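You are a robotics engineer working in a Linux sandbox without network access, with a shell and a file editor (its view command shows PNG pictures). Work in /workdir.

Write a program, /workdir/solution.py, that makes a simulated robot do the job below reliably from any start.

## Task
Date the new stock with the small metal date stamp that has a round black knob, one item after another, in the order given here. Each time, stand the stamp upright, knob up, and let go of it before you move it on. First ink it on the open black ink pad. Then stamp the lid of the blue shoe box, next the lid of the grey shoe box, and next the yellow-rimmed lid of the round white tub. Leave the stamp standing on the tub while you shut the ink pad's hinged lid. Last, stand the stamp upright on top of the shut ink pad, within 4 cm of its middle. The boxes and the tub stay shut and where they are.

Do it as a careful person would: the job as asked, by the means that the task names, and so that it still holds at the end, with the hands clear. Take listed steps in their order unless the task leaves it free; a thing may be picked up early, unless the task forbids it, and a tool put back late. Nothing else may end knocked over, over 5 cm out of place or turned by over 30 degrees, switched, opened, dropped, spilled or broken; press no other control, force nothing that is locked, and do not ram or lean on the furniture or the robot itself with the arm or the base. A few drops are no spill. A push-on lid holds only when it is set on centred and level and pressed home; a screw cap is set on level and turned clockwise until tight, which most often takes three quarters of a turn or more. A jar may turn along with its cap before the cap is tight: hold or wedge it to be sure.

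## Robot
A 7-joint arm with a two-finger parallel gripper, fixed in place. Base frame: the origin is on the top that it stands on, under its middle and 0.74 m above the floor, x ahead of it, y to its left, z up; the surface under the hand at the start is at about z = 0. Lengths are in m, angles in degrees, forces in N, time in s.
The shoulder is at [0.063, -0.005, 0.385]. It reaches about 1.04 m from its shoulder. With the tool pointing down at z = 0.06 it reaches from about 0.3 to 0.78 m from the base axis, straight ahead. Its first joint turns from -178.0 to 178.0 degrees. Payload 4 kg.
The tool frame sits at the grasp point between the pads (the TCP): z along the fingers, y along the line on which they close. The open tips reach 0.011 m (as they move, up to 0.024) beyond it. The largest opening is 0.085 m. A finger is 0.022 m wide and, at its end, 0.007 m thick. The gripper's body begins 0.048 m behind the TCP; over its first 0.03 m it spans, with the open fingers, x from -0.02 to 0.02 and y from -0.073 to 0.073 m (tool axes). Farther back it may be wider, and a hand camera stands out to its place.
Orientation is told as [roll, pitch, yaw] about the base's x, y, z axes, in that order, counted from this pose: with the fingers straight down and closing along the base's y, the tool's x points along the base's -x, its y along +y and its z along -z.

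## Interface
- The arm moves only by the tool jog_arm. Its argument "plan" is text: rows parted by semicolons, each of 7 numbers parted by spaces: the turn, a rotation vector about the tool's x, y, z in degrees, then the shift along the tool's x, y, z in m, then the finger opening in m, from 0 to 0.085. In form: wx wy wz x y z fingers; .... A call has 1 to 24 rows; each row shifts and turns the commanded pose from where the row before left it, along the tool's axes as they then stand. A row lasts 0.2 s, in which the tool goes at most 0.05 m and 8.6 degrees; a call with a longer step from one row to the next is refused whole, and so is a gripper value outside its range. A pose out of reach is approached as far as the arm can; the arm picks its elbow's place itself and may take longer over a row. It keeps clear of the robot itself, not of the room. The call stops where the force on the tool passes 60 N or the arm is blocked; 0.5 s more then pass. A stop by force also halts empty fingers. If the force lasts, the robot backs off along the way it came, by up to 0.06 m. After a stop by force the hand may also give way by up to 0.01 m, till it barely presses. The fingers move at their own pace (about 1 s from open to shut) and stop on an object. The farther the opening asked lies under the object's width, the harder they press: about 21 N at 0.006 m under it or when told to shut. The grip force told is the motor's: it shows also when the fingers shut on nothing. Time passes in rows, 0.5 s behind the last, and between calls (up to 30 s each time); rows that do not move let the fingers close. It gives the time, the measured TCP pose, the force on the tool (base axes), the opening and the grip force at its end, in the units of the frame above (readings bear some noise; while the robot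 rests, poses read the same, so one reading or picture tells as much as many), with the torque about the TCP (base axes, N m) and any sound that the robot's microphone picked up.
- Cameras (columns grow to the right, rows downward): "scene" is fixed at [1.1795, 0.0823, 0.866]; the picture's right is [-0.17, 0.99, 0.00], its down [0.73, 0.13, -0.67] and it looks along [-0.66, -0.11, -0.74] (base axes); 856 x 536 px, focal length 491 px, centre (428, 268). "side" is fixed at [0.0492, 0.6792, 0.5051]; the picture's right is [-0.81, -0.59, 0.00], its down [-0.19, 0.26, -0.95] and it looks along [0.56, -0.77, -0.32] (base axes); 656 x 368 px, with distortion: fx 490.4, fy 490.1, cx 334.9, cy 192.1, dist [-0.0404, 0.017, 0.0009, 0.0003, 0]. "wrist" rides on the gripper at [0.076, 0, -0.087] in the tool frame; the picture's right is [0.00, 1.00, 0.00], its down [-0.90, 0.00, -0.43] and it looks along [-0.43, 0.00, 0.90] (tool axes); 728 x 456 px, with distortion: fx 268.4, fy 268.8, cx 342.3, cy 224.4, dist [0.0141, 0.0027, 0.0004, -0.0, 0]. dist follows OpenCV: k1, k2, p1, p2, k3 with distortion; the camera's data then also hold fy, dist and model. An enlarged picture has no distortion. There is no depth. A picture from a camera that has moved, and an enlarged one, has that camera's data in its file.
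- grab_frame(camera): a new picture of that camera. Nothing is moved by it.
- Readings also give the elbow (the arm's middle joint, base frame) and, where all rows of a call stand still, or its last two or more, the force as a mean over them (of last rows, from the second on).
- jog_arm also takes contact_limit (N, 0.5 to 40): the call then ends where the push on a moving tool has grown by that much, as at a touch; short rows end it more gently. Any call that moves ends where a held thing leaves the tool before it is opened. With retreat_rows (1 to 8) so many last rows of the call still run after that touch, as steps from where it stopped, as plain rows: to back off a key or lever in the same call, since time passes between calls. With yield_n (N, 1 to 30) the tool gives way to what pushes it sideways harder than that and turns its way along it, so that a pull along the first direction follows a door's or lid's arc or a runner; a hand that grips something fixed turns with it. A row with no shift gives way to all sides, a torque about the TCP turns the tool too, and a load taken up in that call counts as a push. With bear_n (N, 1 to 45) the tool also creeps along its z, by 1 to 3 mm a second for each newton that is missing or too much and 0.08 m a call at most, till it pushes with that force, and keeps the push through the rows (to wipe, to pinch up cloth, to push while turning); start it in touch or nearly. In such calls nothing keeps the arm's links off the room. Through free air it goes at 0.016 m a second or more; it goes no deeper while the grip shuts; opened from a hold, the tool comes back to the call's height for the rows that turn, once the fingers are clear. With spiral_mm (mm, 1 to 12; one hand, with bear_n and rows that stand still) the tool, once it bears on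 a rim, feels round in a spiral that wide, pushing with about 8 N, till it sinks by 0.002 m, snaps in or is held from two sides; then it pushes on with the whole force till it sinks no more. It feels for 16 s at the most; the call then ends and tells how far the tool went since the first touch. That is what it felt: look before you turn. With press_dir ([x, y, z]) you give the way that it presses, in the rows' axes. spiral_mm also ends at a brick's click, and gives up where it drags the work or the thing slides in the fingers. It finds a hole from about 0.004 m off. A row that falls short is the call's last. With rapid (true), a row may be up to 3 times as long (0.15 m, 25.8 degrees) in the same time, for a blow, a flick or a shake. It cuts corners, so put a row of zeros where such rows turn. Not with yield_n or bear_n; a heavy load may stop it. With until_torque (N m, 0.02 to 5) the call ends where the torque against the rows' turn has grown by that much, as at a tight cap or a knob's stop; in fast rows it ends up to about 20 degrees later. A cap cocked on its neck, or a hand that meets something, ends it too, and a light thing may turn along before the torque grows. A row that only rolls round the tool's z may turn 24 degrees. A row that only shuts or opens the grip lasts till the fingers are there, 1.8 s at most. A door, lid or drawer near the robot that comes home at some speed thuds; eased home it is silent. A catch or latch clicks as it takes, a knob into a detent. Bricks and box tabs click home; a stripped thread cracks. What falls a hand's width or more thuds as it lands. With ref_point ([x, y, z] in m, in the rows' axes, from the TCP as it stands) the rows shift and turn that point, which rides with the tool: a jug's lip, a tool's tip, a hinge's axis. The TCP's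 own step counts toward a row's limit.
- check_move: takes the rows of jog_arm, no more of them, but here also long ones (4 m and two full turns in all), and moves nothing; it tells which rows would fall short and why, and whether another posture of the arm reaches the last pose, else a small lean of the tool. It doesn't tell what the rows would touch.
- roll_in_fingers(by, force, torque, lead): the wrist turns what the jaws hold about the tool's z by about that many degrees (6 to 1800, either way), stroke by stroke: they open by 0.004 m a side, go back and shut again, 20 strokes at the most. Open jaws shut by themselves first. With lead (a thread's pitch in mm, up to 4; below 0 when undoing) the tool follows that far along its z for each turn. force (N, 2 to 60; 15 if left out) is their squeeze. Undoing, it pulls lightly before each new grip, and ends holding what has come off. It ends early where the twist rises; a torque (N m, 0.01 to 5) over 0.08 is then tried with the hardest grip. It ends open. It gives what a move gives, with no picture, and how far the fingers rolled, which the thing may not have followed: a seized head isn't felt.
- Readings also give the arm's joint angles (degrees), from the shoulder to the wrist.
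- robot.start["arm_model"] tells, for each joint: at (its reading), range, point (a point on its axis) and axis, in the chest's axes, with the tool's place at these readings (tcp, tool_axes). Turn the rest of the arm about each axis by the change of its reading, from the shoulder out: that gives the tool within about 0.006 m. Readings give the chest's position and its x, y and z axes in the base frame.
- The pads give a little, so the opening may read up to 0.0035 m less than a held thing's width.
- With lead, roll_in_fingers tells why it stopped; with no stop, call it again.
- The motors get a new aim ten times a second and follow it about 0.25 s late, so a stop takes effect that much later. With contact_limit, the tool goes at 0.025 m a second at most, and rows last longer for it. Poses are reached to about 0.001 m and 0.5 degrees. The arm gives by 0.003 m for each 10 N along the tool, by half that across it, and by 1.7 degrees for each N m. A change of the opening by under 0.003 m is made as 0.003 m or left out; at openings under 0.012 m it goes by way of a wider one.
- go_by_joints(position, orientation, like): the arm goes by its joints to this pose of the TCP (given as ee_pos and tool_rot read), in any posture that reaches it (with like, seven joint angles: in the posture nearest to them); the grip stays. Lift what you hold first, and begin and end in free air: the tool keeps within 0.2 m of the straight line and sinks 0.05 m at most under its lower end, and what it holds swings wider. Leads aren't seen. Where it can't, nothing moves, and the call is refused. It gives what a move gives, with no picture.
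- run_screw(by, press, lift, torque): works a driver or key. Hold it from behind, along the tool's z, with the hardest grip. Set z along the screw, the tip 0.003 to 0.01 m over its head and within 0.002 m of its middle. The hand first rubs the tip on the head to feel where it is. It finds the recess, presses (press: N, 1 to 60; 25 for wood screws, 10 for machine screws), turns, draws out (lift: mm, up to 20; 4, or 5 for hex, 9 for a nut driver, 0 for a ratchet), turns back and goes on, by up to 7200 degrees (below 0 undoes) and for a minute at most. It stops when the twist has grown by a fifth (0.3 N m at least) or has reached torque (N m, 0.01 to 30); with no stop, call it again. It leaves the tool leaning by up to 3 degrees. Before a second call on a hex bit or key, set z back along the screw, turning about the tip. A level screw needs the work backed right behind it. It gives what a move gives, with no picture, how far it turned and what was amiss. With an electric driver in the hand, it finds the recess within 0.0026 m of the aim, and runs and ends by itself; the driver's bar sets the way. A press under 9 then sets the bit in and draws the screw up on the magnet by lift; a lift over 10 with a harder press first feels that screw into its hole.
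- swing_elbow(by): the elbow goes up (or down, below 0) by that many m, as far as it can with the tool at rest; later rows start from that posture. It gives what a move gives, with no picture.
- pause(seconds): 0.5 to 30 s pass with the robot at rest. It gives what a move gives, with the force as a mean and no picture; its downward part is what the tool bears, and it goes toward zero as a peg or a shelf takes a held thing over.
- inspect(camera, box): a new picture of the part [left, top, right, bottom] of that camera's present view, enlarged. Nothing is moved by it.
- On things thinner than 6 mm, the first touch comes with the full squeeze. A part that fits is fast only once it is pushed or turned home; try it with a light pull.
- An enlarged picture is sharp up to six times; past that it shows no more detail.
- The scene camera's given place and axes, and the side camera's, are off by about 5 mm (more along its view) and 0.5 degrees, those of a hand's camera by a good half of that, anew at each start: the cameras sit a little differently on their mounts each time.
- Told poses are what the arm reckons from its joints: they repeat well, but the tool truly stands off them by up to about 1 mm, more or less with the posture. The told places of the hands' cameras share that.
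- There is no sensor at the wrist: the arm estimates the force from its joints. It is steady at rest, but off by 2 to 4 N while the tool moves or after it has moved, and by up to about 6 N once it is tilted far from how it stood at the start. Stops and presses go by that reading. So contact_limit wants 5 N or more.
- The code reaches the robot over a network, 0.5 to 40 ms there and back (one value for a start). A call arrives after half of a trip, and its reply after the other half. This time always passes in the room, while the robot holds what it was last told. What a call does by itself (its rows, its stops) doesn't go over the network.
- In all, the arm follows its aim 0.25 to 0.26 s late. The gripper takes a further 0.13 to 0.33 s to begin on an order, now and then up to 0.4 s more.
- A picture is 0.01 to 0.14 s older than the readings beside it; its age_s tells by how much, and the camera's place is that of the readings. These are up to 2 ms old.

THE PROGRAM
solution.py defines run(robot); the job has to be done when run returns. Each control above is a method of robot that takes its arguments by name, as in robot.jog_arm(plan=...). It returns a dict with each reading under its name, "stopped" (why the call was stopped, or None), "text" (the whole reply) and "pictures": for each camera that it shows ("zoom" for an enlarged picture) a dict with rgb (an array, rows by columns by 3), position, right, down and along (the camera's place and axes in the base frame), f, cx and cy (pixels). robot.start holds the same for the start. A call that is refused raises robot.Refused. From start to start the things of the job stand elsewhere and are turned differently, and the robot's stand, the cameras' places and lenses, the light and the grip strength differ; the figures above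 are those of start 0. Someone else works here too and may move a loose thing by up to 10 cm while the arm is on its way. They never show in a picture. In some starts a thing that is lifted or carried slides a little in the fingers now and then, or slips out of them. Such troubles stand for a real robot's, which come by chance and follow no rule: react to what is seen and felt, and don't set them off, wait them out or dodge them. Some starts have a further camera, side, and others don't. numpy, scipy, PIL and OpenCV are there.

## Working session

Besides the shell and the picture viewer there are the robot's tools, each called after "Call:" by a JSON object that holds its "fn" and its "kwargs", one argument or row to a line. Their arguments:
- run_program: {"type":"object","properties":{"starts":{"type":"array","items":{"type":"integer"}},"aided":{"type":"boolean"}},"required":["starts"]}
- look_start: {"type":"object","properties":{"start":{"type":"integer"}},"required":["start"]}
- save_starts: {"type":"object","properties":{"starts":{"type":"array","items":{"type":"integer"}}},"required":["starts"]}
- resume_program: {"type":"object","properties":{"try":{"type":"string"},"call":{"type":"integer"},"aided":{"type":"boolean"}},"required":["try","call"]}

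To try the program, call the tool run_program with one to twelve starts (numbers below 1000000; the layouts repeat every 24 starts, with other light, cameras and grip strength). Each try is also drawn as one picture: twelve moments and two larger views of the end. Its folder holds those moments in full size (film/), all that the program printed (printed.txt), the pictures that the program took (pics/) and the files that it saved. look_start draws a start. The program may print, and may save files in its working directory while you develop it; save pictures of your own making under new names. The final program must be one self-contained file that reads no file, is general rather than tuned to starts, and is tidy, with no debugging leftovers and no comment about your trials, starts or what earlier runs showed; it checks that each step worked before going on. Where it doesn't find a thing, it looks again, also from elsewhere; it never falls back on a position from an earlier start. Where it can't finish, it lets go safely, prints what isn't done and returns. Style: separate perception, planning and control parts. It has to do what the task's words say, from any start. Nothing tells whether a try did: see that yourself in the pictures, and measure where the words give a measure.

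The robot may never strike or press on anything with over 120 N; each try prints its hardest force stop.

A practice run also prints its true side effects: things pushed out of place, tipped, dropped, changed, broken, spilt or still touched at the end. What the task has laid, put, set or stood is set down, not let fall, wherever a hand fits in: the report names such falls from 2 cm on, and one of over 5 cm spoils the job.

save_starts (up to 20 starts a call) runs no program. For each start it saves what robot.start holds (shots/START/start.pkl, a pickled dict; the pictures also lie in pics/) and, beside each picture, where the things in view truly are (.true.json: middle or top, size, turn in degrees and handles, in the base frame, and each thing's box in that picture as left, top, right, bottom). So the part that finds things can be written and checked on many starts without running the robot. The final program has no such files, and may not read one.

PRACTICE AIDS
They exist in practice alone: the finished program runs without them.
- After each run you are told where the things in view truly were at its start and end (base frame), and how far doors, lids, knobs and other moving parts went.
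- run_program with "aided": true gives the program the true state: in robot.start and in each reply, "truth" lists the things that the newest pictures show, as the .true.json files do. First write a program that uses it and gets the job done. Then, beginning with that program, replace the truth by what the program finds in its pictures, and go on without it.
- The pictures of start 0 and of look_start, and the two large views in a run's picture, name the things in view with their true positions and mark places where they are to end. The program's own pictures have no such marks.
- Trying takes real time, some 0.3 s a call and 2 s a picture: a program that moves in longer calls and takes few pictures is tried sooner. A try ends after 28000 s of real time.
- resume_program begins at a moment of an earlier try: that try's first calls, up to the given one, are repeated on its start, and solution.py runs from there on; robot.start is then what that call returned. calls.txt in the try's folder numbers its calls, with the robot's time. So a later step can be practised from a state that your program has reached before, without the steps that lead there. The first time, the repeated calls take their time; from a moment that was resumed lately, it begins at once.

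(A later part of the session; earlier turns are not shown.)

```bash
cd /workdir; cat src/1_basics.py src/2a_engine.py
```

```text
"""Ink a date stamp, stamp two shoe boxes and a tub, shut the ink pad, park the stamp on it.

The parts, in this order: shapes, perception, planning, control, and the job itself.
Lengths are in m and angles in degrees. A hand pose is an array (x, y, z, heading, lean):
the fingers close along a level line and lean from straight down toward the heading, which
is also the side of the hand that its camera is on.
"""
import itertools
from dataclasses import dataclass, field, replace
from functools import cached_property

import cv2
import numpy as np
from scipy import ndimage
from scipy.spatial import ConvexHull
from scipy.spatial.transform import Rotation

# ======================================================================================
# Shapes
# ======================================================================================

UP = np.array([0.0, 0.0, 1.0])

STAMP_HEIGHT = 0.081
STAMP_BODY = ((-0.024, -0.013, 0.004), (0.024, 0.013, 0.036))
KNOB_HEIGHT = 0.070
KNOB_RADIUS = 0.015

PAD_HALF = (0.055, 0.036)
PAD_TRAY_TOP = 0.008
PAD_FELT_TOP = 0.013
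PAD_HINGE = np.array([0.0, 0.036, 0.008])
LID_THICKNESS = 0.008

BOX_HALF = (0.160, 0.100)
BOX_TOP = 0.120
TUB_RADIUS = 0.059
TUB_TOP = 0.111

HAND_CAMERA = np.array([0.076, 0.0, -0.087])
ROBOT_STAND = ((-0.07, -0.13, 0.0), (0.14, 0.245, 0.105))


class Unfinished(Exception):
    """A step of the job cannot be done."""


class Setback(Exception):
    """A move did not go as planned; the step can be taken up again."""


def wrapped(angle):
    return (np.asarray(angle) + 180.0) % 360.0 - 180.0


def unit(vectors):
    return vectors / np.maximum(np.linalg.norm(vectors, axis=-1, keepdims=True), 1e-12)


def turned(axis, angle):
    """Rotation matrices about the 'x', 'y' or 'z' axis, for one angle or an array of them."""
    cos, sin = np.cos(np.radians(angle)), np.sin(np.radians(angle))
    i = "xyz".index(axis)
    j, k = (i + 1) % 3, (i + 2) % 3
    matrix = np.zeros(np.shape(angle) + (3, 3))
    matrix[..., i, i] = 1.0
    matrix[..., j, j] = matrix[..., k, k] = cos
    matrix[..., k, j], matrix[..., j, k] = sin, -sin
    return matrix


def direction_of(vector):
    return np.degrees(np.arctan2(vector[..., 1], vector[..., 0]))


def level_distance(first, second):
    return np.linalg.norm(first[..., :2] - second[..., :2], axis=-1)


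def grid_points(xs, ys, z):
    return np.stack(np.meshgrid(xs, ys, [z], indexing="ij"), axis=-1)[:, :, 0]


def corners(low, high):
    return np.array(list(itertools.product(*zip(low, high))))


def hand_axes(poses):
    """The tool's x, y and z axes, as columns, of one hand pose or an array of them."""
    return turned("z", poses[..., 3]) @ turned("y", -poses[..., 4]) @ np.diag([1.0, -1.0, -1.0])


def shifted(poses, shift):
    result = np.array(poses, float)
    result[..., :3] += shift
    return result


def backed_off(poses, distance):
    return shifted(poses, -distance * hand_axes(poses)[..., 2])


def finger_reach(opening):
    """How far the fingertips stand out beyond the grasp point."""
    return float(np.interp(opening, [0.0, 0.03, 0.06, 0.085], [0.024, 0.022, 0.018, 0.011]))


def hand_parts(opening):
    """The hand as convex parts in the tool frame, the two fingers first."""
    gap, tip = opening / 2, finger_reach(opening)
    finger = np.vstack([corners((-0.011, gap, tip - 0.039), (0.011, gap + 0.007, tip)),
                        corners((-0.008, gap, tip - 0.039), (0.008, gap + 0.014, tip - 0.007))])
    links = np.vstack([corners((-0.020, gap, tip - 0.052), (0.020, gap + 0.030, tip - 0.038)),
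                       corners((-0.020, 0.008, -0.088), (0.020, 0.060 + 0.3 * gap, -0.066))])
    palm = corners((-0.020, -0.042, -0.100), (0.020, 0.042, -0.048))
    plug = corners((-0.058, -0.018, -0.122), (-0.030, 0.018, -0.082))
    camera = corners((0.062, -0.015, -0.118), (0.098, 0.015, -0.082))
    sensor = corners((0.030, -0.046, -0.170), (0.076, 0.046, -0.142))
    ring = turned("z", np.arange(0, 360, 45)) @ [0.046, 0.0, 0.0]
    barrel = np.vstack([0.9 * ring - 0.100 * UP, ring - 0.340 * UP])
    mirror = np.array([1.0, -1.0, 1.0])
    return [finger, finger * mirror, links, links * mirror, palm, plug, camera, sensor, barrel]


class Mesh:
    """A convex part: its face planes, and short pieces of its edges."""

    def __init__(self, vertices, spacing):
        hull = ConvexHull(vertices)
        self.planes = np.unique(hull.equations.round(6), axis=0)
        pieces = []
        for face, (simplex, neighbours) in enumerate(zip(hull.simplices, hull.neighbors)):
            for opposite, other in enumerate(neighbours):
                normals = hull.equations[[face, other], :3]
                if other > face and normals[0] @ normals[1] < 0.9999:
                    start, end = vertices[np.delete(simplex, opposite)]
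                    count = int(np.ceil(np.linalg.norm(end - start) / spacing))
                    step = (end - start) / count
                    pieces += [(start + (i + 0.5) * step, step, *normals) for i in range(count)]
        self.vertices = vertices
        self.points, self.steps, *self.normals = np.array(pieces).transpose(1, 0, 2)
        self.sharp = (self.normals[0] * self.normals[1]).sum(axis=1) < 0.5

    def edges_seen_from(self, eye):
        first, second = (((eye - self.points) * normal).sum(axis=1) > 0
                         for normal in self.normals)
        seen = (first != second) | (first & self.sharp)
        return self.points[seen], self.steps[seen]

    def hides(self, eye, points):
        """Which of the points the part hides from the eye."""
        height = self.planes[:, :3] @ eye + self.planes[:, 3] + 0.0003
        slope = (points - eye) @ self.planes[:, :3].T
        crossing = -height / np.where(np.abs(slope) < 1e-12, 1e-12, slope)
        entry = np.where(slope < 0, crossing, 0.0).max(axis=1)
        return entry < np.where(slope >= 0, crossing, 1.0).min(axis=1).clip(max=1.0)


def skin_of(parts, spacing):
    """Points on the corners and edges of convex parts."""
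    points = np.vstack([*parts, *(Mesh(part, spacing).points for part in parts)])
    return points[np.unique(np.round(points / 0.005), axis=0, return_index=True)[1]]


STAMP_SKIN = skin_of([corners(*STAMP_BODY), corners((-0.021, -0.006, 0.0), (0.021, 0.006, 0.004)),
                      corners((-0.007, -0.007, 0.036), (0.007, 0.007, STAMP_HEIGHT))], 0.012)
STAMP_SKIN = np.vstack([STAMP_SKIN,
                        turned("z", np.arange(0, 360, 30)) @ [KNOB_RADIUS, 0.0, KNOB_HEIGHT]])


@dataclass(frozen=True)
class Solid:
    """A block that the hand keeps clear of; `rounding` rounds its upright edges."""
    origin: np.ndarray
    axes: np.ndarray
    low: tuple
    high: tuple
    rounding: float = 0.0

    def distance(self, points):
        low, high = np.array(self.low), np.array(self.high)
        beyond = np.abs((points - self.origin) @ self.axes - (low + high) / 2) - (high - low) / 2
        flat = beyond[..., :2] + self.rounding
        sideways = (np.linalg.norm(np.maximum(flat, 0), axis=-1)
                    + np.minimum(flat.max(axis=-1), 0) - self.rounding)
        upward = beyond[..., 2]
        return (np.hypot(np.maximum(sideways, 0), np.maximum(upward, 0))
                + np.minimum(np.maximum(sideways, upward), 0))


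def gaps(points, solids):
    """How far each point is from the table and the solids."""
    return np.min([points[..., 2], *(solid.distance(points) for solid in solids)], axis=0)


@dataclass(frozen=True)
class Thing:
    """Where a thing is: the middle of its foot and its axes."""
    origin: np.ndarray
    axes: np.ndarray = field(default_factory=lambda: np.eye(3))

    def point(self, local):
        return self.origin + np.asarray(local) @ self.axes.T

    def local(self, points):
        return (points - self.origin) @ self.axes

    def placed_in(self, frame):
        return replace(self, origin=frame.point(self.origin), axes=frame.axes @ self.axes)

    def relative_to(self, frame):
        return replace(self, origin=frame.local(self.origin), axes=frame.axes.T @ self.axes)

    def block(self, low, high, rounding=0.0):
        return Solid(self.origin, self.axes, low, high, rounding)


def frame_of(pose):
    return Thing(pose[:3], hand_axes(pose))


def tool_frame(reading):
    turn = Rotation.from_euler("xyz", reading["tool_rot"], degrees=True).as_matrix()
    return Thing(np.array(reading["ee_pos"]), turn @ np.diag([-1.0, 1.0, -1.0]))


def solids_of(things):
    return [solid for thing in things for solid in thing.solids()]


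def level_under(points, things):
    """The height of the surface on which something would rest at each point."""
    feet = points * [1.0, 1.0, 0.0]
    return np.max([0 * feet[..., 2], *(thing.top * (thing.solids()[0].distance(feet) <= 1e-6)
                                       for thing in things)], axis=0)


class Box(Thing):
    top = BOX_TOP
    leeway = 0.06

    def solids(self):
        return [self.block((-BOX_HALF[0], -BOX_HALF[1], 0.0), (*BOX_HALF, BOX_TOP))]


class BlueBox(Box):
    label = "blue box"


class GreyBox(Box):
    label = "grey box"


class Tub(Thing):
    label = "tub"
    top = TUB_TOP
    leeway = 0.02

    def solids(self):
        radius = TUB_RADIUS
        return [self.block((-radius, -radius, 0.0), (radius, radius, TUB_TOP), radius)]


@dataclass(frozen=True)
class Pad(Thing):
    """The ink pad, hinged along its +y edge; `lid_angle` is 0 when it is shut."""
    lid_angle: float = 0.0
    label = "ink pad"

    @property
    def shut(self):
        return self.lid_angle < 8.0

    @property
    def top(self):
        return PAD_TRAY_TOP + LID_THICKNESS if self.shut else PAD_FELT_TOP

    @property
    def leeway(self):
        return 0.012 if self.shut else 0.004

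    def lid(self):
        """The lid's frame: on the hinge, -y toward its free edge, z out of its outer face."""
        return Thing(self.point(PAD_HINGE), self.axes @ turned("x", -self.lid_angle))

    def solids(self):
        length, width = PAD_HALF
        return [self.block((-length, -width, 0.0), (length, width, PAD_FELT_TOP)),
                self.lid().block((-length, -2 * width, 0.0), (length, 0.0, LID_THICKNESS))]


class Stamp(Thing):
    label = "stamp"

    @property
    def knob(self):
        return self.point(KNOB_HEIGHT * UP)

    @property
    def tilt(self):
        return float(np.degrees(np.arccos(np.clip(self.axes[2, 2], -1.0, 1.0))))

    @property
    def upright(self):
        return self.tilt < 6.0

    def solids(self):
        low, high = STAMP_BODY
        radius = KNOB_RADIUS
        return [self.block((*low[:2], 0.0), high),
                self.block((-radius, -radius, high[2]), (radius, radius, STAMP_HEIGHT), radius)]


# ======================================================================================
# Perception
# ======================================================================================


def block_mesh(low, high, spacing):
    return Mesh(corners(low, high), spacing)


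def round_mesh(profile, spacing, sides=24):
    """A part turned about z, from its (radius, height) profile."""
    turns = turned("z", np.arange(sides) * 360.0 / sides)
    return Mesh(np.vstack([turns @ [radius, 0.0, height] for radius, height in profile]), spacing)


STAMP_MESHES = [
    block_mesh((-0.0234, -0.0125, 0.0043), (0.0234, 0.0125, 0.0356), 0.003),
    round_mesh([(0.0078, 0.036), (0.0068, 0.052)], 0.004, 16),
    round_mesh([(0.0040, 0.046), (0.0146, 0.0665), (0.0146, 0.0720), (0.0132, 0.0770),
                (0.0075, 0.0800), (0.001, STAMP_HEIGHT)], 0.004)]
TRAY_MESH = block_mesh((-PAD_HALF[0], -PAD_HALF[1], 0.0), (*PAD_HALF, PAD_TRAY_TOP), 0.005)
LID_MESH = block_mesh((-PAD_HALF[0], -2 * PAD_HALF[1], 0.0),
                      (PAD_HALF[0], 0.0, LID_THICKNESS), 0.005)
BOX_MESHES = [block_mesh((-BOX_HALF[0], -BOX_HALF[1], 0.084), (*BOX_HALF, BOX_TOP), 0.015),
              block_mesh((-0.156, -0.096, 0.0), (0.156, 0.096, 0.090), 0.015)]
TUB_MESHES = [round_mesh([(TUB_RADIUS, 0.102), (TUB_RADIUS, TUB_TOP)], 0.008, 36),
              round_mesh([(0.048, 0.0), (0.055, 0.105)], 0.010, 36)]


def meshes_of(*things):
    """The things' convex parts, each with the frame that it is given in."""
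    parts = []
    for thing in things:
        if isinstance(thing, Pad):
            parts += [(TRAY_MESH, thing), (LID_MESH, thing.lid())]
        else:
            meshes = {Stamp: STAMP_MESHES, Tub: TUB_MESHES}.get(type(thing), BOX_MESHES)
            parts += [(mesh, thing) for mesh in meshes]
    return parts


def hidden_by(parts, eye, points):
    hidden = np.zeros(len(points), bool)
    for mesh, frame in parts:
        hidden |= mesh.hides(frame.local(eye), frame.local(points))
    return hidden


@dataclass(frozen=True)
class Camera:
    position: np.ndarray
    axes: np.ndarray
    focal: np.ndarray
    centre: np.ndarray
    size: np.ndarray

    @staticmethod
    def of(picture, shift=0.0):
        return Camera(np.array(picture["position"]) + shift,
                      np.column_stack([picture["right"], picture["down"], picture["along"]]),
                      np.array([picture["f"], picture.get("fy", picture["f"])]),
                      np.array([picture["cx"], picture["cy"]]) - 0.5,
                      np.array(picture["rgb"].shape[1::-1]))

    def depth(self, points):
        return (points - self.position) @ self.axes[:, 2]

    def project(self, points):
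        local = (points - self.position) @ self.axes
        return self.centre + self.focal * local[..., :2] / np.maximum(local[..., 2:], 1e-3)

    def pixels_per_metre(self, point):
        return self.focal[0] / max(self.depth(point), 0.02)

    def box_around(self, point, radius):
        """The part of the picture that shows a point's surroundings, or None."""
        middle, half = self.project(point), radius * self.pixels_per_metre(point)
        if (middle < 0).any() or (middle > self.size).any():
            return None
        box = np.clip([middle - half, middle + half], 0, self.size)
        return box.round().astype(int).ravel().tolist()


def table_level(rgb):
    """How bright the red table shows in a picture; other colours are judged against it."""
    red, green, blue = rgb.reshape(-1, 3).T.astype(float)
    levels = red[(red > 1.5 * green) & (red > 1.5 * blue) & (red > 40.0)]
    return float(np.median(levels)) if len(levels) > 500 else 140.0


class View:
    """A picture without distortion, its camera, and where the robot blocks the sight."""

    def __init__(self, picture, robot_parts, level, shift=0.0):
        self.camera = camera = Camera.of(picture, shift)
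        self.project = camera.project
        self.level = level
        self.rgb = np.ascontiguousarray(picture["rgb"], np.uint8)
        if np.any(picture.get("dist", 0)):
            matrix = np.vstack([np.column_stack([np.diag(camera.focal), camera.centre]), UP])
            self.rgb = cv2.undistort(self.rgb, matrix, np.array(picture["dist"], float))
        self.free = np.zeros(self.rgb.shape[:2], np.uint8)
        self.free[5:-5, 5:-5] = 1
        self.paint(self.free, robot_parts, 0)
        self.edge_maps = {}

    def paint(self, image, parts, value):
        """Fill the silhouettes of convex parts, given by their corners."""
        for part in parts:
            if self.camera.depth(part).min() > 0.005:
                hull = cv2.convexHull(self.project(part).round().astype(np.int32))
                cv2.fillConvexPoly(image, hull, value)

    def shows(self, points):
        return lookup(self.free, self.project(points)) > 0

    @cached_property
    def colours(self):
        smooth = cv2.GaussianBlur(self.rgb.astype(np.float32), (0, 0), 0.8)
        r, g, b = cv2.split(smooth / self.level + 0.01)
        brightness = np.maximum(np.maximum(r, g), b)
        red = (g < 0.62 * r) & (b < 0.66 * r) & (r > 0.25)
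        blue = (b > 1.9 * r) & (g > 1.35 * r) & (b > 0.35)
        neutral = (g > 0.9 * r) & (g < 1.35 * r) & (b > 0.9 * r) & (b < 1.6 * r)
        return {"red": red, "blue": blue, "yellow": (b < 0.65 * g) & (g > 0.72 * r) & (g > 0.4),
                "grey": neutral & (brightness > 0.62) & (brightness < 1.4),
                "black": (brightness < 0.7) & ~red & ~blue}

    def edges(self, blur):
        """Edge strength (0 to 1) and doubled direction, as one complex number per pixel."""
        blur = 2.0 ** (round(2 * np.log2(max(blur, 0.7))) / 2)
        if blur not in self.edge_maps:
            smooth = cv2.GaussianBlur(np.log(self.rgb + np.float32(20.0)), (0, 0), blur)
            dx, dy = (cv2.Sobel(smooth, cv2.CV_32F, *order) * (blur / 8)
                      for order in ((1, 0), (0, 1)))
            xx, yy, xy = (cv2.transform(product, np.ones((1, 3)) / 3)
                          for product in (dx * dx, dy * dy, dx * dy))
            strength = np.sqrt(xx + yy) + 1e-6
            self.edge_maps[blur] = ((xx - yy + 2j * xy) / (strength * (strength + 0.025))
                                    * self.free).astype(np.complex64)
        return self.edge_maps[blur]


def lookup(image, pixels):
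    """The image's values at the nearest pixels; its border stands for all that is outside."""
    columns = np.clip(pixels[..., 0] + 0.5, 0, image.shape[1] - 1).astype(np.intp)
    rows = np.clip(pixels[..., 1] + 0.5, 0, image.shape[0] - 1).astype(np.intp)
    return image[rows, columns]


class Outline:
    """The edges that a thing would show in a view, as short weighted pieces."""

    def __init__(self, view, parts, others=()):
        self.view = view
        eye, pieces = view.camera.position, []
        for index, (mesh, frame) in enumerate(parts):
            points, steps = mesh.edges_seen_from(frame.local(eye))
            points, steps = frame.point(points), steps @ frame.axes.T
            seen = ~hidden_by(parts[:index] + parts[index + 1:], eye, points)
            pieces.append((points[seen], steps[seen], np.full(seen.sum(), index)))
        self.points, steps, self.part = (np.concatenate(column) for column in zip(*pieces))
        self.pixels = view.project(self.points)
        along = view.project(self.points + steps / 2) - view.project(self.points - steps / 2)
        self.scale = view.camera.pixels_per_metre(self.points.mean(axis=0))
        self.normals = unit(along) @ [[0.0, 1.0], [-1.0, 0.0]]
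        self.lengths = np.linalg.norm(along, axis=1) / self.scale
        self.in_sight = ~hidden_by(others, eye, self.points)
        self.facing = (self.normals @ [1.0, -1j]) ** 2

    def match(self, pixels, blur):
        """How well the picture's edges at these pixels run along the pieces (-1 to 1)."""
        return (lookup(self.view.edges(blur * self.scale), pixels) * self.facing).real

    def share_seen(self):
        return self.lengths @ (self.in_sight & self.view.shows(self.points)) / self.lengths.sum()

    def scores(self, shifts, blur):
        """The mean match, for each of several small shifts of the thing."""
        middle = self.points.mean(axis=0)
        moves = self.view.project(middle + shifts) - self.view.project(middle)
        pixels = self.pixels + moves[:, None]
        weights = self.lengths * self.in_sight
        seen = lookup(self.view.free, pixels) @ weights
        return self.match(pixels, blur) @ weights / (0.75 * seen + 0.25 * self.lengths.sum())

    def evidence(self, blur):
        """The length of the pieces that the picture bears out, less that of those it does not."""
        seen = self.in_sight & self.view.shows(self.points)
        return (self.match(self.pixels, blur) - 0.35) @ (self.lengths * seen)

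    def pull(self, reach, blur):
        """For each piece: the gradient of its offset across the edge with its position,
        the offset to the edges nearby (m), and the weight that this finding deserves."""
        offsets = np.linspace(-2.5, 2.5, 21)[:, None] * reach
        match = self.match(self.pixels + (offsets * self.scale)[..., None] * self.normals, blur)
        votes = np.maximum(match, 0.0) ** 4 * np.exp(-0.5 * (offsets / reach) ** 2)
        total = votes.sum(axis=0) + 1e-9
        gradient = np.stack([((self.view.project(self.points + 1e-4 * axis) - self.pixels)
                              * self.normals).sum(axis=1) for axis in np.eye(3)], axis=1)
        weight = self.lengths * self.in_sight * total / (total + 0.2)
        return gradient / (1e-4 * self.scale), (votes * offsets).sum(axis=0) / total, weight


def refined(thing, view, give, others, grain):
    """Fit a thing's outline to a picture's edges. `give` tells how far it may plausibly be
    off: along x, y and z (m), about them (degrees), and in a pad's lid angle."""
    give = np.r_[give[:3], np.radians(give[3:]), np.zeros(7 - len(give))]
    moved = np.zeros(7)
    for reach in grain * np.r_[np.geomspace(1.5, 0.5, 7), [0.5] * 3]:
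        outline = Outline(view, meshes_of(thing), others)
        gradient, offset, weight = outline.pull(reach, max(grain, reach) / 2)
        swing = np.zeros(len(offset))
        if isinstance(thing, Pad):
            arms = outline.points - thing.lid().origin
            swing = np.cross(gradient, arms) @ thing.axes[:, 0] * (outline.part == 1)
        turn = np.cross(outline.points - thing.origin, gradient)
        rows = np.column_stack([gradient, turn, swing]) * give
        weighted = rows.T * weight / (0.02 * reach ** 2)
        step = np.linalg.solve(np.eye(7) + weighted @ rows, 1.5 * weighted @ offset - moved)
        moved, step = moved + step, step * give
        thing = replace(thing, origin=thing.origin + step[:3],
                        axes=Rotation.from_rotvec(step[3:6]).as_matrix() @ thing.axes)
        if isinstance(thing, Pad):
            thing = replace(thing, lid_angle=max(thing.lid_angle + np.degrees(step[6]), 0.0))
    return thing


def level_shifts(radius, step):
    line = np.arange(-int(radius / step), int(radius / step) + 1) * step
    shifts = np.array(list(itertools.product(line, line, [0.0])))
    return shifts[np.linalg.norm(shifts, axis=1) <= radius]
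```

```bash
cd /workdir; cat src/2b_search.py
```

```text
def ranked(scored):
    return sorted(scored, key=lambda pair: -pair[0])


@dataclass(frozen=True)
class Looks:
    """What marks a kind of thing in a picture."""
    colour: str
    marks: np.ndarray       # points of the thing that show this colour
    patch: float            # the radius of the patch of this colour
    slack: float            # how far the patch's middle may lie from the marks' middle
    extent: float           # the radius of a picture that shows it all
    grain: float            # how finely edges are compared
    give: tuple             # see refined()


BOX_LOOKS = Looks("blue", grid_points(np.linspace(-0.14, 0.14, 6), [-0.08, -0.05, 0.05, 0.08],
                                      BOX_TOP).reshape(-1, 3),
                  0.09, 0.10, 0.35, 0.005, (0.02, 0.02, 0, 0, 0, 10))
LOOKS = {
    BlueBox: BOX_LOOKS,
    GreyBox: replace(BOX_LOOKS, colour="grey"),
    Tub: Looks("yellow", turned("z", np.arange(0, 360, 20)) @ [0.056, 0.0, TUB_TOP - 0.001],
               0.07, 0.05, 0.14, 0.003, (0.01, 0.01, 0, 0, 0, 0)),
    Pad: Looks("black", grid_points([-0.04, 0.0, 0.04], [-0.02, 0.02], 0.013).reshape(-1, 3),
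               0.03, 0.07, 0.13, 0.0025, (0.01, 0.01, 0, 0, 0, 10, 5)),
    Stamp: Looks("black", np.vstack([np.eye(3), -np.eye(3)]) * 0.009 + KNOB_HEIGHT * UP,
                 0.011, 0.035, 0.085, 0.0016, (0.01, 0.01, 0, 0, 0, 15))}

WORKSPACE = ((-0.5, 1.3), (-1.1, 1.1))
OPEN_LID = 105.0
DOUBTFUL, LIKELY, SURE = 0.25, 0.40, 0.52


def stances(tilts, rolls):
    """The stamp's axes for each tilt, roll about its stem and direction of its knob."""
    directions = turned("z", np.arange(0, 360, 18))
    return np.vstack([directions @ turned("x", tilt) @ turned("z", roll)
                      for tilt, roll in zip(tilts, rolls)])


STANDING = turned("z", np.arange(0, 180, 22.5))
AT_REST = np.vstack([STANDING, stances([88.0, 90.0], [0.0, 90.0])])
PROPPED = stances(*zip(*itertools.product([25, 45, 62, 76, 102, 116, 135], [0, 60, 90, 120])))


def middle_of(thing):
    return thing.point(LOOKS[type(thing)].marks.mean(axis=0))


def confidence(thing, view, others):
    """How well a view bears a thing out by its edges and its colour (0 to 1)."""
    looks = LOOKS[type(thing)]
    edges = Outline(view, meshes_of(thing), others).scores(np.zeros((1, 3)), looks.grain / 2)[0]
    marks = thing.point(looks.marks)
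    seen = view.shows(marks) & ~hidden_by(others, view.camera.position, marks)
    coloured = lookup(view.colours[looks.colour], view.project(marks)) & seen
    return float(edges * min(1.0, 0.1 + (coloured.sum() + 0.5) / (seen.sum() + 1.0)))


def best_fits(guesses, view, radius, others, keep=4, give=None):
    """Slide each guess about within a radius and refine the best: (confidence, thing) pairs."""
    fits, placed = [], []
    for guess in guesses:
        grain = LOOKS[type(guess)].grain
        shifts = level_shifts(radius, 1.5 * grain)
        scores = (Outline(view, meshes_of(guess), others).scores(shifts, grain)
                  - 0.02 * np.linalg.norm(shifts, axis=1) / radius)
        placed.append((scores.max(), replace(guess, origin=guess.origin + shifts[scores.argmax()])))
    for _, thing in ranked(placed)[:keep]:
        looks = LOOKS[type(thing)]
        thing = refined(thing, view, give or looks.give, others, looks.grain)
        fits.append((confidence(thing, view, others), thing))
    return ranked(fits)


def patches(view, looks, height, allowed, count):
    """Places on a level plane where a patch of the colour stands out from its surroundings."""
    cell = min(looks.patch / 2.5, 0.012)
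    points = grid_points(*(np.arange(*span, cell) for span in WORKSPACE), height)
    pixels = view.project(points)
    seen = lookup(view.free, pixels).astype(np.float32)
    coloured = lookup(view.colours[looks.colour], pixels) * seen
    width = int(2 * looks.patch / cell) | 1
    inner, outer = (cv2.blur(coloured, (size, size)) / cv2.blur(seen, (size, size)).clip(0.6)
                    for size in (width, 4 * width + 1))
    contrast = cv2.GaussianBlur(inner - outer, (0, 0), width / 6)
    peaks = (contrast == ndimage.maximum_filter(contrast, width + 2)) & (contrast > 0.08)
    peaks[peaks] = allowed(points[peaks])
    return list(points[peaks][np.argsort(-contrast[peaks])[:count]])


def resting_stamps(eye, sighted, all_axes, things):
    """Stamps with the given axes that rest on something, their knobs seen on one line of sight."""
    ray = sighted - eye
    heights = np.arange(0.215, 0.0, -0.006)
    knobs = eye + ray * ((heights - eye[2]) / min(ray[2], -1e-3))[:, None]
    solids = [solid for solid in solids_of(things) if solid.distance(knobs).min() < 0.09]
    visible = np.minimum.accumulate(gaps(knobs, solids)) > -0.008
    skins = (STAMP_SKIN - KNOB_HEIGHT * UP) @ all_axes.transpose(0, 2, 1)
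    gap = gaps(knobs[:, None, None] + skins, solids).min(axis=-1)
    stamps = []
    for row, column in np.argwhere((gap[:-1] > 0) & (gap[1:] <= 0) & visible[:-1, None]):
        share = gap[row, column] / (gap[row, column] - gap[row + 1, column])
        knob = knobs[row] + share * (knobs[row + 1] - knobs[row])
        stamps.append(Stamp(knob - KNOB_HEIGHT * all_axes[column][:, 2], all_axes[column]))
    return stamps


def guesses_at(seed, like, view, things):
    """The poses in which a thing like this one could make a patch of its colour at the seed."""
    if isinstance(like, Stamp):
        return resting_stamps(view.camera.position, seed, AT_REST, things)
    turns = {Tub: [0.0], Pad: np.arange(0, 360, 15)}.get(type(like), np.arange(0, 180, 12))
    return [replace(like, origin=seed * [1.0, 1.0, 0.0], axes=turned("z", turn)) for turn in turns]


def search(like, view, things, allowed, count=4, seeds=()):
    """Where a view may show a thing like this one among the others; the likeliest first."""
    looks, others, fits = LOOKS[type(like)], meshes_of(*things), []
    for seed in [*patches(view, looks, looks.marks[:, 2].mean(), allowed, count), *seeds]:
        fits += best_fits(guesses_at(seed, like, view, things), view, looks.slack, others)[:1]
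    return ranked(fits)


def with_lid_measured(pad, view, others):
    """The pad with the lid angle for which a view has the most evidence."""
    looks = LOOKS[Pad]
    pads = [refined(replace(pad, lid_angle=angle), view, (0.002, 0.002, 0, 0, 0, 2, 10), others,
                    looks.grain) for angle in np.arange(0.0, 180.0, 12.0)]
    best = max(pads, key=lambda one: Outline(view, meshes_of(one), others).evidence(looks.grain / 2))
    return replace(best, lid_angle=0.0) if best.shut else best


def camera_offset(view, hand, opening):
    """How far the hand's camera sits along the tool's y from its told place. With the right
    offset, the two finger pads show as mirror images of each other."""
    offsets = np.linspace(-0.009, 0.009, 73)
    x, z = np.meshgrid(np.linspace(-0.020, 0.012, 65), np.linspace(-0.018, 0.018, 73))
    brightness = np.log(cv2.GaussianBlur(view.rgb.sum(axis=2, dtype=np.float32), (0, 0), 0.8) + 60)
    slopes = []
    for side in (-1.0, 1.0):
        y = (side * opening / 2 - offsets)[:, None, None]
        face = hand.point(np.stack(np.broadcast_arrays(x, y, z), axis=-1))
        shown = ndimage.map_coordinates(brightness, view.project(face).T[::-1], order=1).T
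        slopes.append(np.tanh(10.0 * np.array(np.gradient(shown, axis=(1, 2)))))
    return float(offsets[(slopes[0] * slopes[1]).sum(axis=(0, 2, 3)).argmax()])


def robot_parts(reading, shoulder):
    """The robot at a reading, as convex parts in the base frame."""
    hand = tool_frame(reading)
    joints = [shoulder * [1.0, 1.0, 0.3], shoulder, reading["elbow"], hand.point(-0.31 * UP)]
    ball = 0.045 * corners((-1.0,) * 3, (1.0,) * 3)
    return ([hand.point(part) for part in hand_parts(reading["opening"])]
            + [np.vstack([ball + start, ball + end]) for start, end in zip(joints, joints[1:])])


def depth_within(outline, points):
    """How deep points lie within the convex hull of others, seen from above."""
    planes = ConvexHull(np.array(outline)[:, :2], qhull_options="QJ").equations
    return -(points[..., :2] @ planes[:, :2].T + planes[:, 2]).max(axis=-1)


class Room:
    """A map of where the robot has room above the job's things: between them, and where a
    picture has looked through to the bare table. Elsewhere something tall may stand."""
    cell = 0.01

    def __init__(self, shoulder):
        self.shoulder = shoulder
        self.points = grid_points(*(np.arange(*span, self.cell) for span in WORKSPACE), 0.15)
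        self.clear = level_distance(self.points, shoulder) < 0.15
        self.distances = np.zeros(self.clear.shape)

    def add(self, view, things):
        low = view.colours["red"].astype(np.uint8)
        view.paint(low, [frame.point(mesh.vertices) for mesh, frame in meshes_of(*things)], 1)
        low = cv2.morphologyEx(low, cv2.MORPH_CLOSE, np.ones((3, 3))) * view.free
        self.clear |= ndimage.binary_erosion(lookup(low, view.project(self.points)))
        clear = self.clear
        if len(things) > 1:
            middles = [self.shoulder, *(thing.origin for thing in things)]
            clear = clear | (depth_within(middles, self.points) > -0.06)
        labels, _ = ndimage.label(ndimage.binary_opening(~clear))
        tall = (np.bincount(labels.ravel()) * self.cell ** 2 > 0.02)[labels] & (labels > 0)
        self.distances = self.cell * (ndimage.distance_transform_edt(~tall)
                                      - ndimage.distance_transform_edt(tall))

    def distance(self, points):
        """How far points are from the nearest tall thing, seen from above."""
        return lookup(self.distances, (points[..., 1::-1] - self.points[0, 0, 1::-1]) / self.cell)


class Eyes:
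    """Takes pictures and keeps what they show: the things, by kind, and the room."""

    def __init__(self, robot, arm):
        self.robot, self.arm = robot, arm
        self.shoulder = arm.kinematics.shoulder
        self.things = {}
        self.room = Room(self.shoulder)
        pictures = robot.start["pictures"]
        self.fixed_cameras = [name for name in pictures if name != "wrist"]
        self.levels = {name: table_level(picture["rgb"]) for name, picture in pictures.items()}
        self.hand_camera = Camera.of(pictures["wrist"])
        self.mount = Thing(self.hand_camera.position, self.hand_camera.axes).relative_to(arm.frame)
        self.offsets = [0.0]
        self.calibrate(pictures["wrist"])
        self.discover([self.view_of(name, picture) for name, picture in pictures.items()])

    def calibrate(self, picture):
        view = View(picture, (), self.levels["wrist"])
        self.offsets.append(camera_offset(view, self.arm.frame, self.arm.reading["opening"]))

    def view_of(self, name, picture):
        blocking = robot_parts(self.arm.reading, self.shoulder)
        if self.arm.grip:
            held = self.arm.grip.stamp.placed_in(self.arm.frame)
            blocking += [held.point(mesh.vertices) for mesh in STAMP_MESHES]
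        shift = np.median(self.offsets) * self.arm.frame.axes[:, 1] * (name == "wrist")
        return View(picture, blocking, self.levels[name], shift)

    def view(self, name):
        picture = self.robot.grab_frame(camera=name)["pictures"][name]
        if name == "wrist" and self.arm.reading["opening"] > 0.08:
            self.calibrate(picture)
        return self.view_of(name, picture)

    def all_views(self):
        return [self.view(name) for name in ["wrist", *self.fixed_cameras]]

    def close_view(self, point, radius):
        """The hand camera's enlarged view of a point's surroundings; None if it looks away."""
        mount = self.mount.placed_in(self.arm.frame)
        camera = replace(self.hand_camera, position=mount.origin, axes=mount.axes)
        box = camera.box_around(point, radius)
        if box is None:
            return None
        if box[3] - box[1] > 0.8 * camera.size[1]:
            return self.view("wrist")
        return self.view_of("wrist", self.robot.inspect(camera="wrist", box=box)["pictures"]["zoom"])

    def besides(self, kind):
        return [thing for other, thing in self.things.items() if other is not kind]

    def within_reach(self, points):
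        return np.abs(level_distance(points, self.shoulder) - 0.66) < 0.5

    def candidates(self, like, views, allowed, count=4):
        """Fits from several views; those that other views agree with come first."""
        things = self.besides(type(like))
        fits = [fit for view in views for fit in search(like, view, things, allowed, count)
                if fit[0] > DOUBTFUL]

        def backing(fit):
            return fit[0] + sum(score - DOUBTFUL for score, other in fits
                                if level_distance(other.origin, fit[1].origin) < 0.04)
        return sorted(fits, key=backing, reverse=True)

    def discover(self, views):
        """Add to the things that are known, the large ones first, and to the map of the room."""
        def in_the_open(points):
            return self.within_reach(points) & (self.room.distance(points) > 0)

        large = [kind(np.zeros(3)) for kind in (BlueBox, GreyBox, Tub)]
        small = [Pad(np.zeros(3), lid_angle=OPEN_LID), Stamp(np.zeros(3))]
        for group, allowed in ((large, self.within_reach), (small, in_the_open)):
            for like in group:
                if type(like) not in self.things:
                    for score, thing in self.candidates(like, views, allowed)[:1]:
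                        if score > LIKELY:
                            self.things[type(thing)] = thing
            for view in views:
                self.room.add(view, list(self.things.values()))

    def review(self, name):
        """Correct the things that a camera shows well: by the hand's camera however little,
        by a fixed one only where they have been moved. Gives the view."""
        view = self.view(name)
        for kind, known in list(self.things.items()):
            others = meshes_of(*self.besides(kind))
            if kind is Stamp or Outline(view, meshes_of(known), others).share_seen() < 0.45:
                continue
            fits = best_fits([known], view, 0.025, others)
            if fits[0][0] < LIKELY:
                fits += search(known, view, self.besides(kind), near(known, 0.15), 2)
            score, thing = ranked(fits)[0]
            if score > SURE and (name == "wrist"
                                 or level_distance(thing.origin, known.origin) > 0.03):
                self.things[kind] = thing
        return view

    def measure(self, candidate):
        """Fit a thing with the hand's camera where it is thought to be: (confidence, thing)."""
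        kind, middle = type(candidate), middle_of(candidate)
        view = self.close_view(middle, LOOKS[kind].extent)
        if view is None:
            return 0.0, candidate
        things = self.besides(kind)
        others = meshes_of(*things)
        score, thing = best_fits([candidate], view, 0.02, others)[0]
        for rival_score, rival in search(candidate, view, things, near(candidate, 0.12), 2,
                                         [middle])[:1]:
            if rival_score > score + 0.06:
                score, thing = rival_score, rival
        if kind is Stamp and DOUBTFUL < score < SURE + 0.1 * (not thing.upright):
            propped = resting_stamps(view.camera.position, thing.knob, PROPPED, things)
            for rival_score, rival in best_fits(propped, view, 0.008, others, 6,
                                                (0.004, 0.004, 0.001, 8, 8, 8))[:1]:
                if rival_score > score + 0.10:
                    score, thing = rival_score, rival
        return score, thing

    def sight(self, kind):
        """Measure a thing from where the hand is, also if it has been moved; True if it shows."""
        known = self.things[kind]
        fits = [self.measure(known)]
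        if fits[0][0] < LIKELY:
            fits += [self.measure(thing) for _, thing in
                     self.candidates(known, [self.view("wrist")], near(known, 0.16))[:2]]
        score, thing = ranked(fits)[0]
        if score > LIKELY:
            self.things[kind] = thing
        return score > LIKELY

    def measure_lid(self):
        pad = self.things[Pad]
        view = self.close_view(pad.origin, LOOKS[Pad].extent)
        if view is not None:
            self.things[Pad] = with_lid_measured(pad, view, meshes_of(*self.besides(Pad)))


def near(thing, radius):
    """A test for points within a radius of a thing, seen from above."""
    return lambda points: level_distance(points, middle_of(thing)) < radius
```

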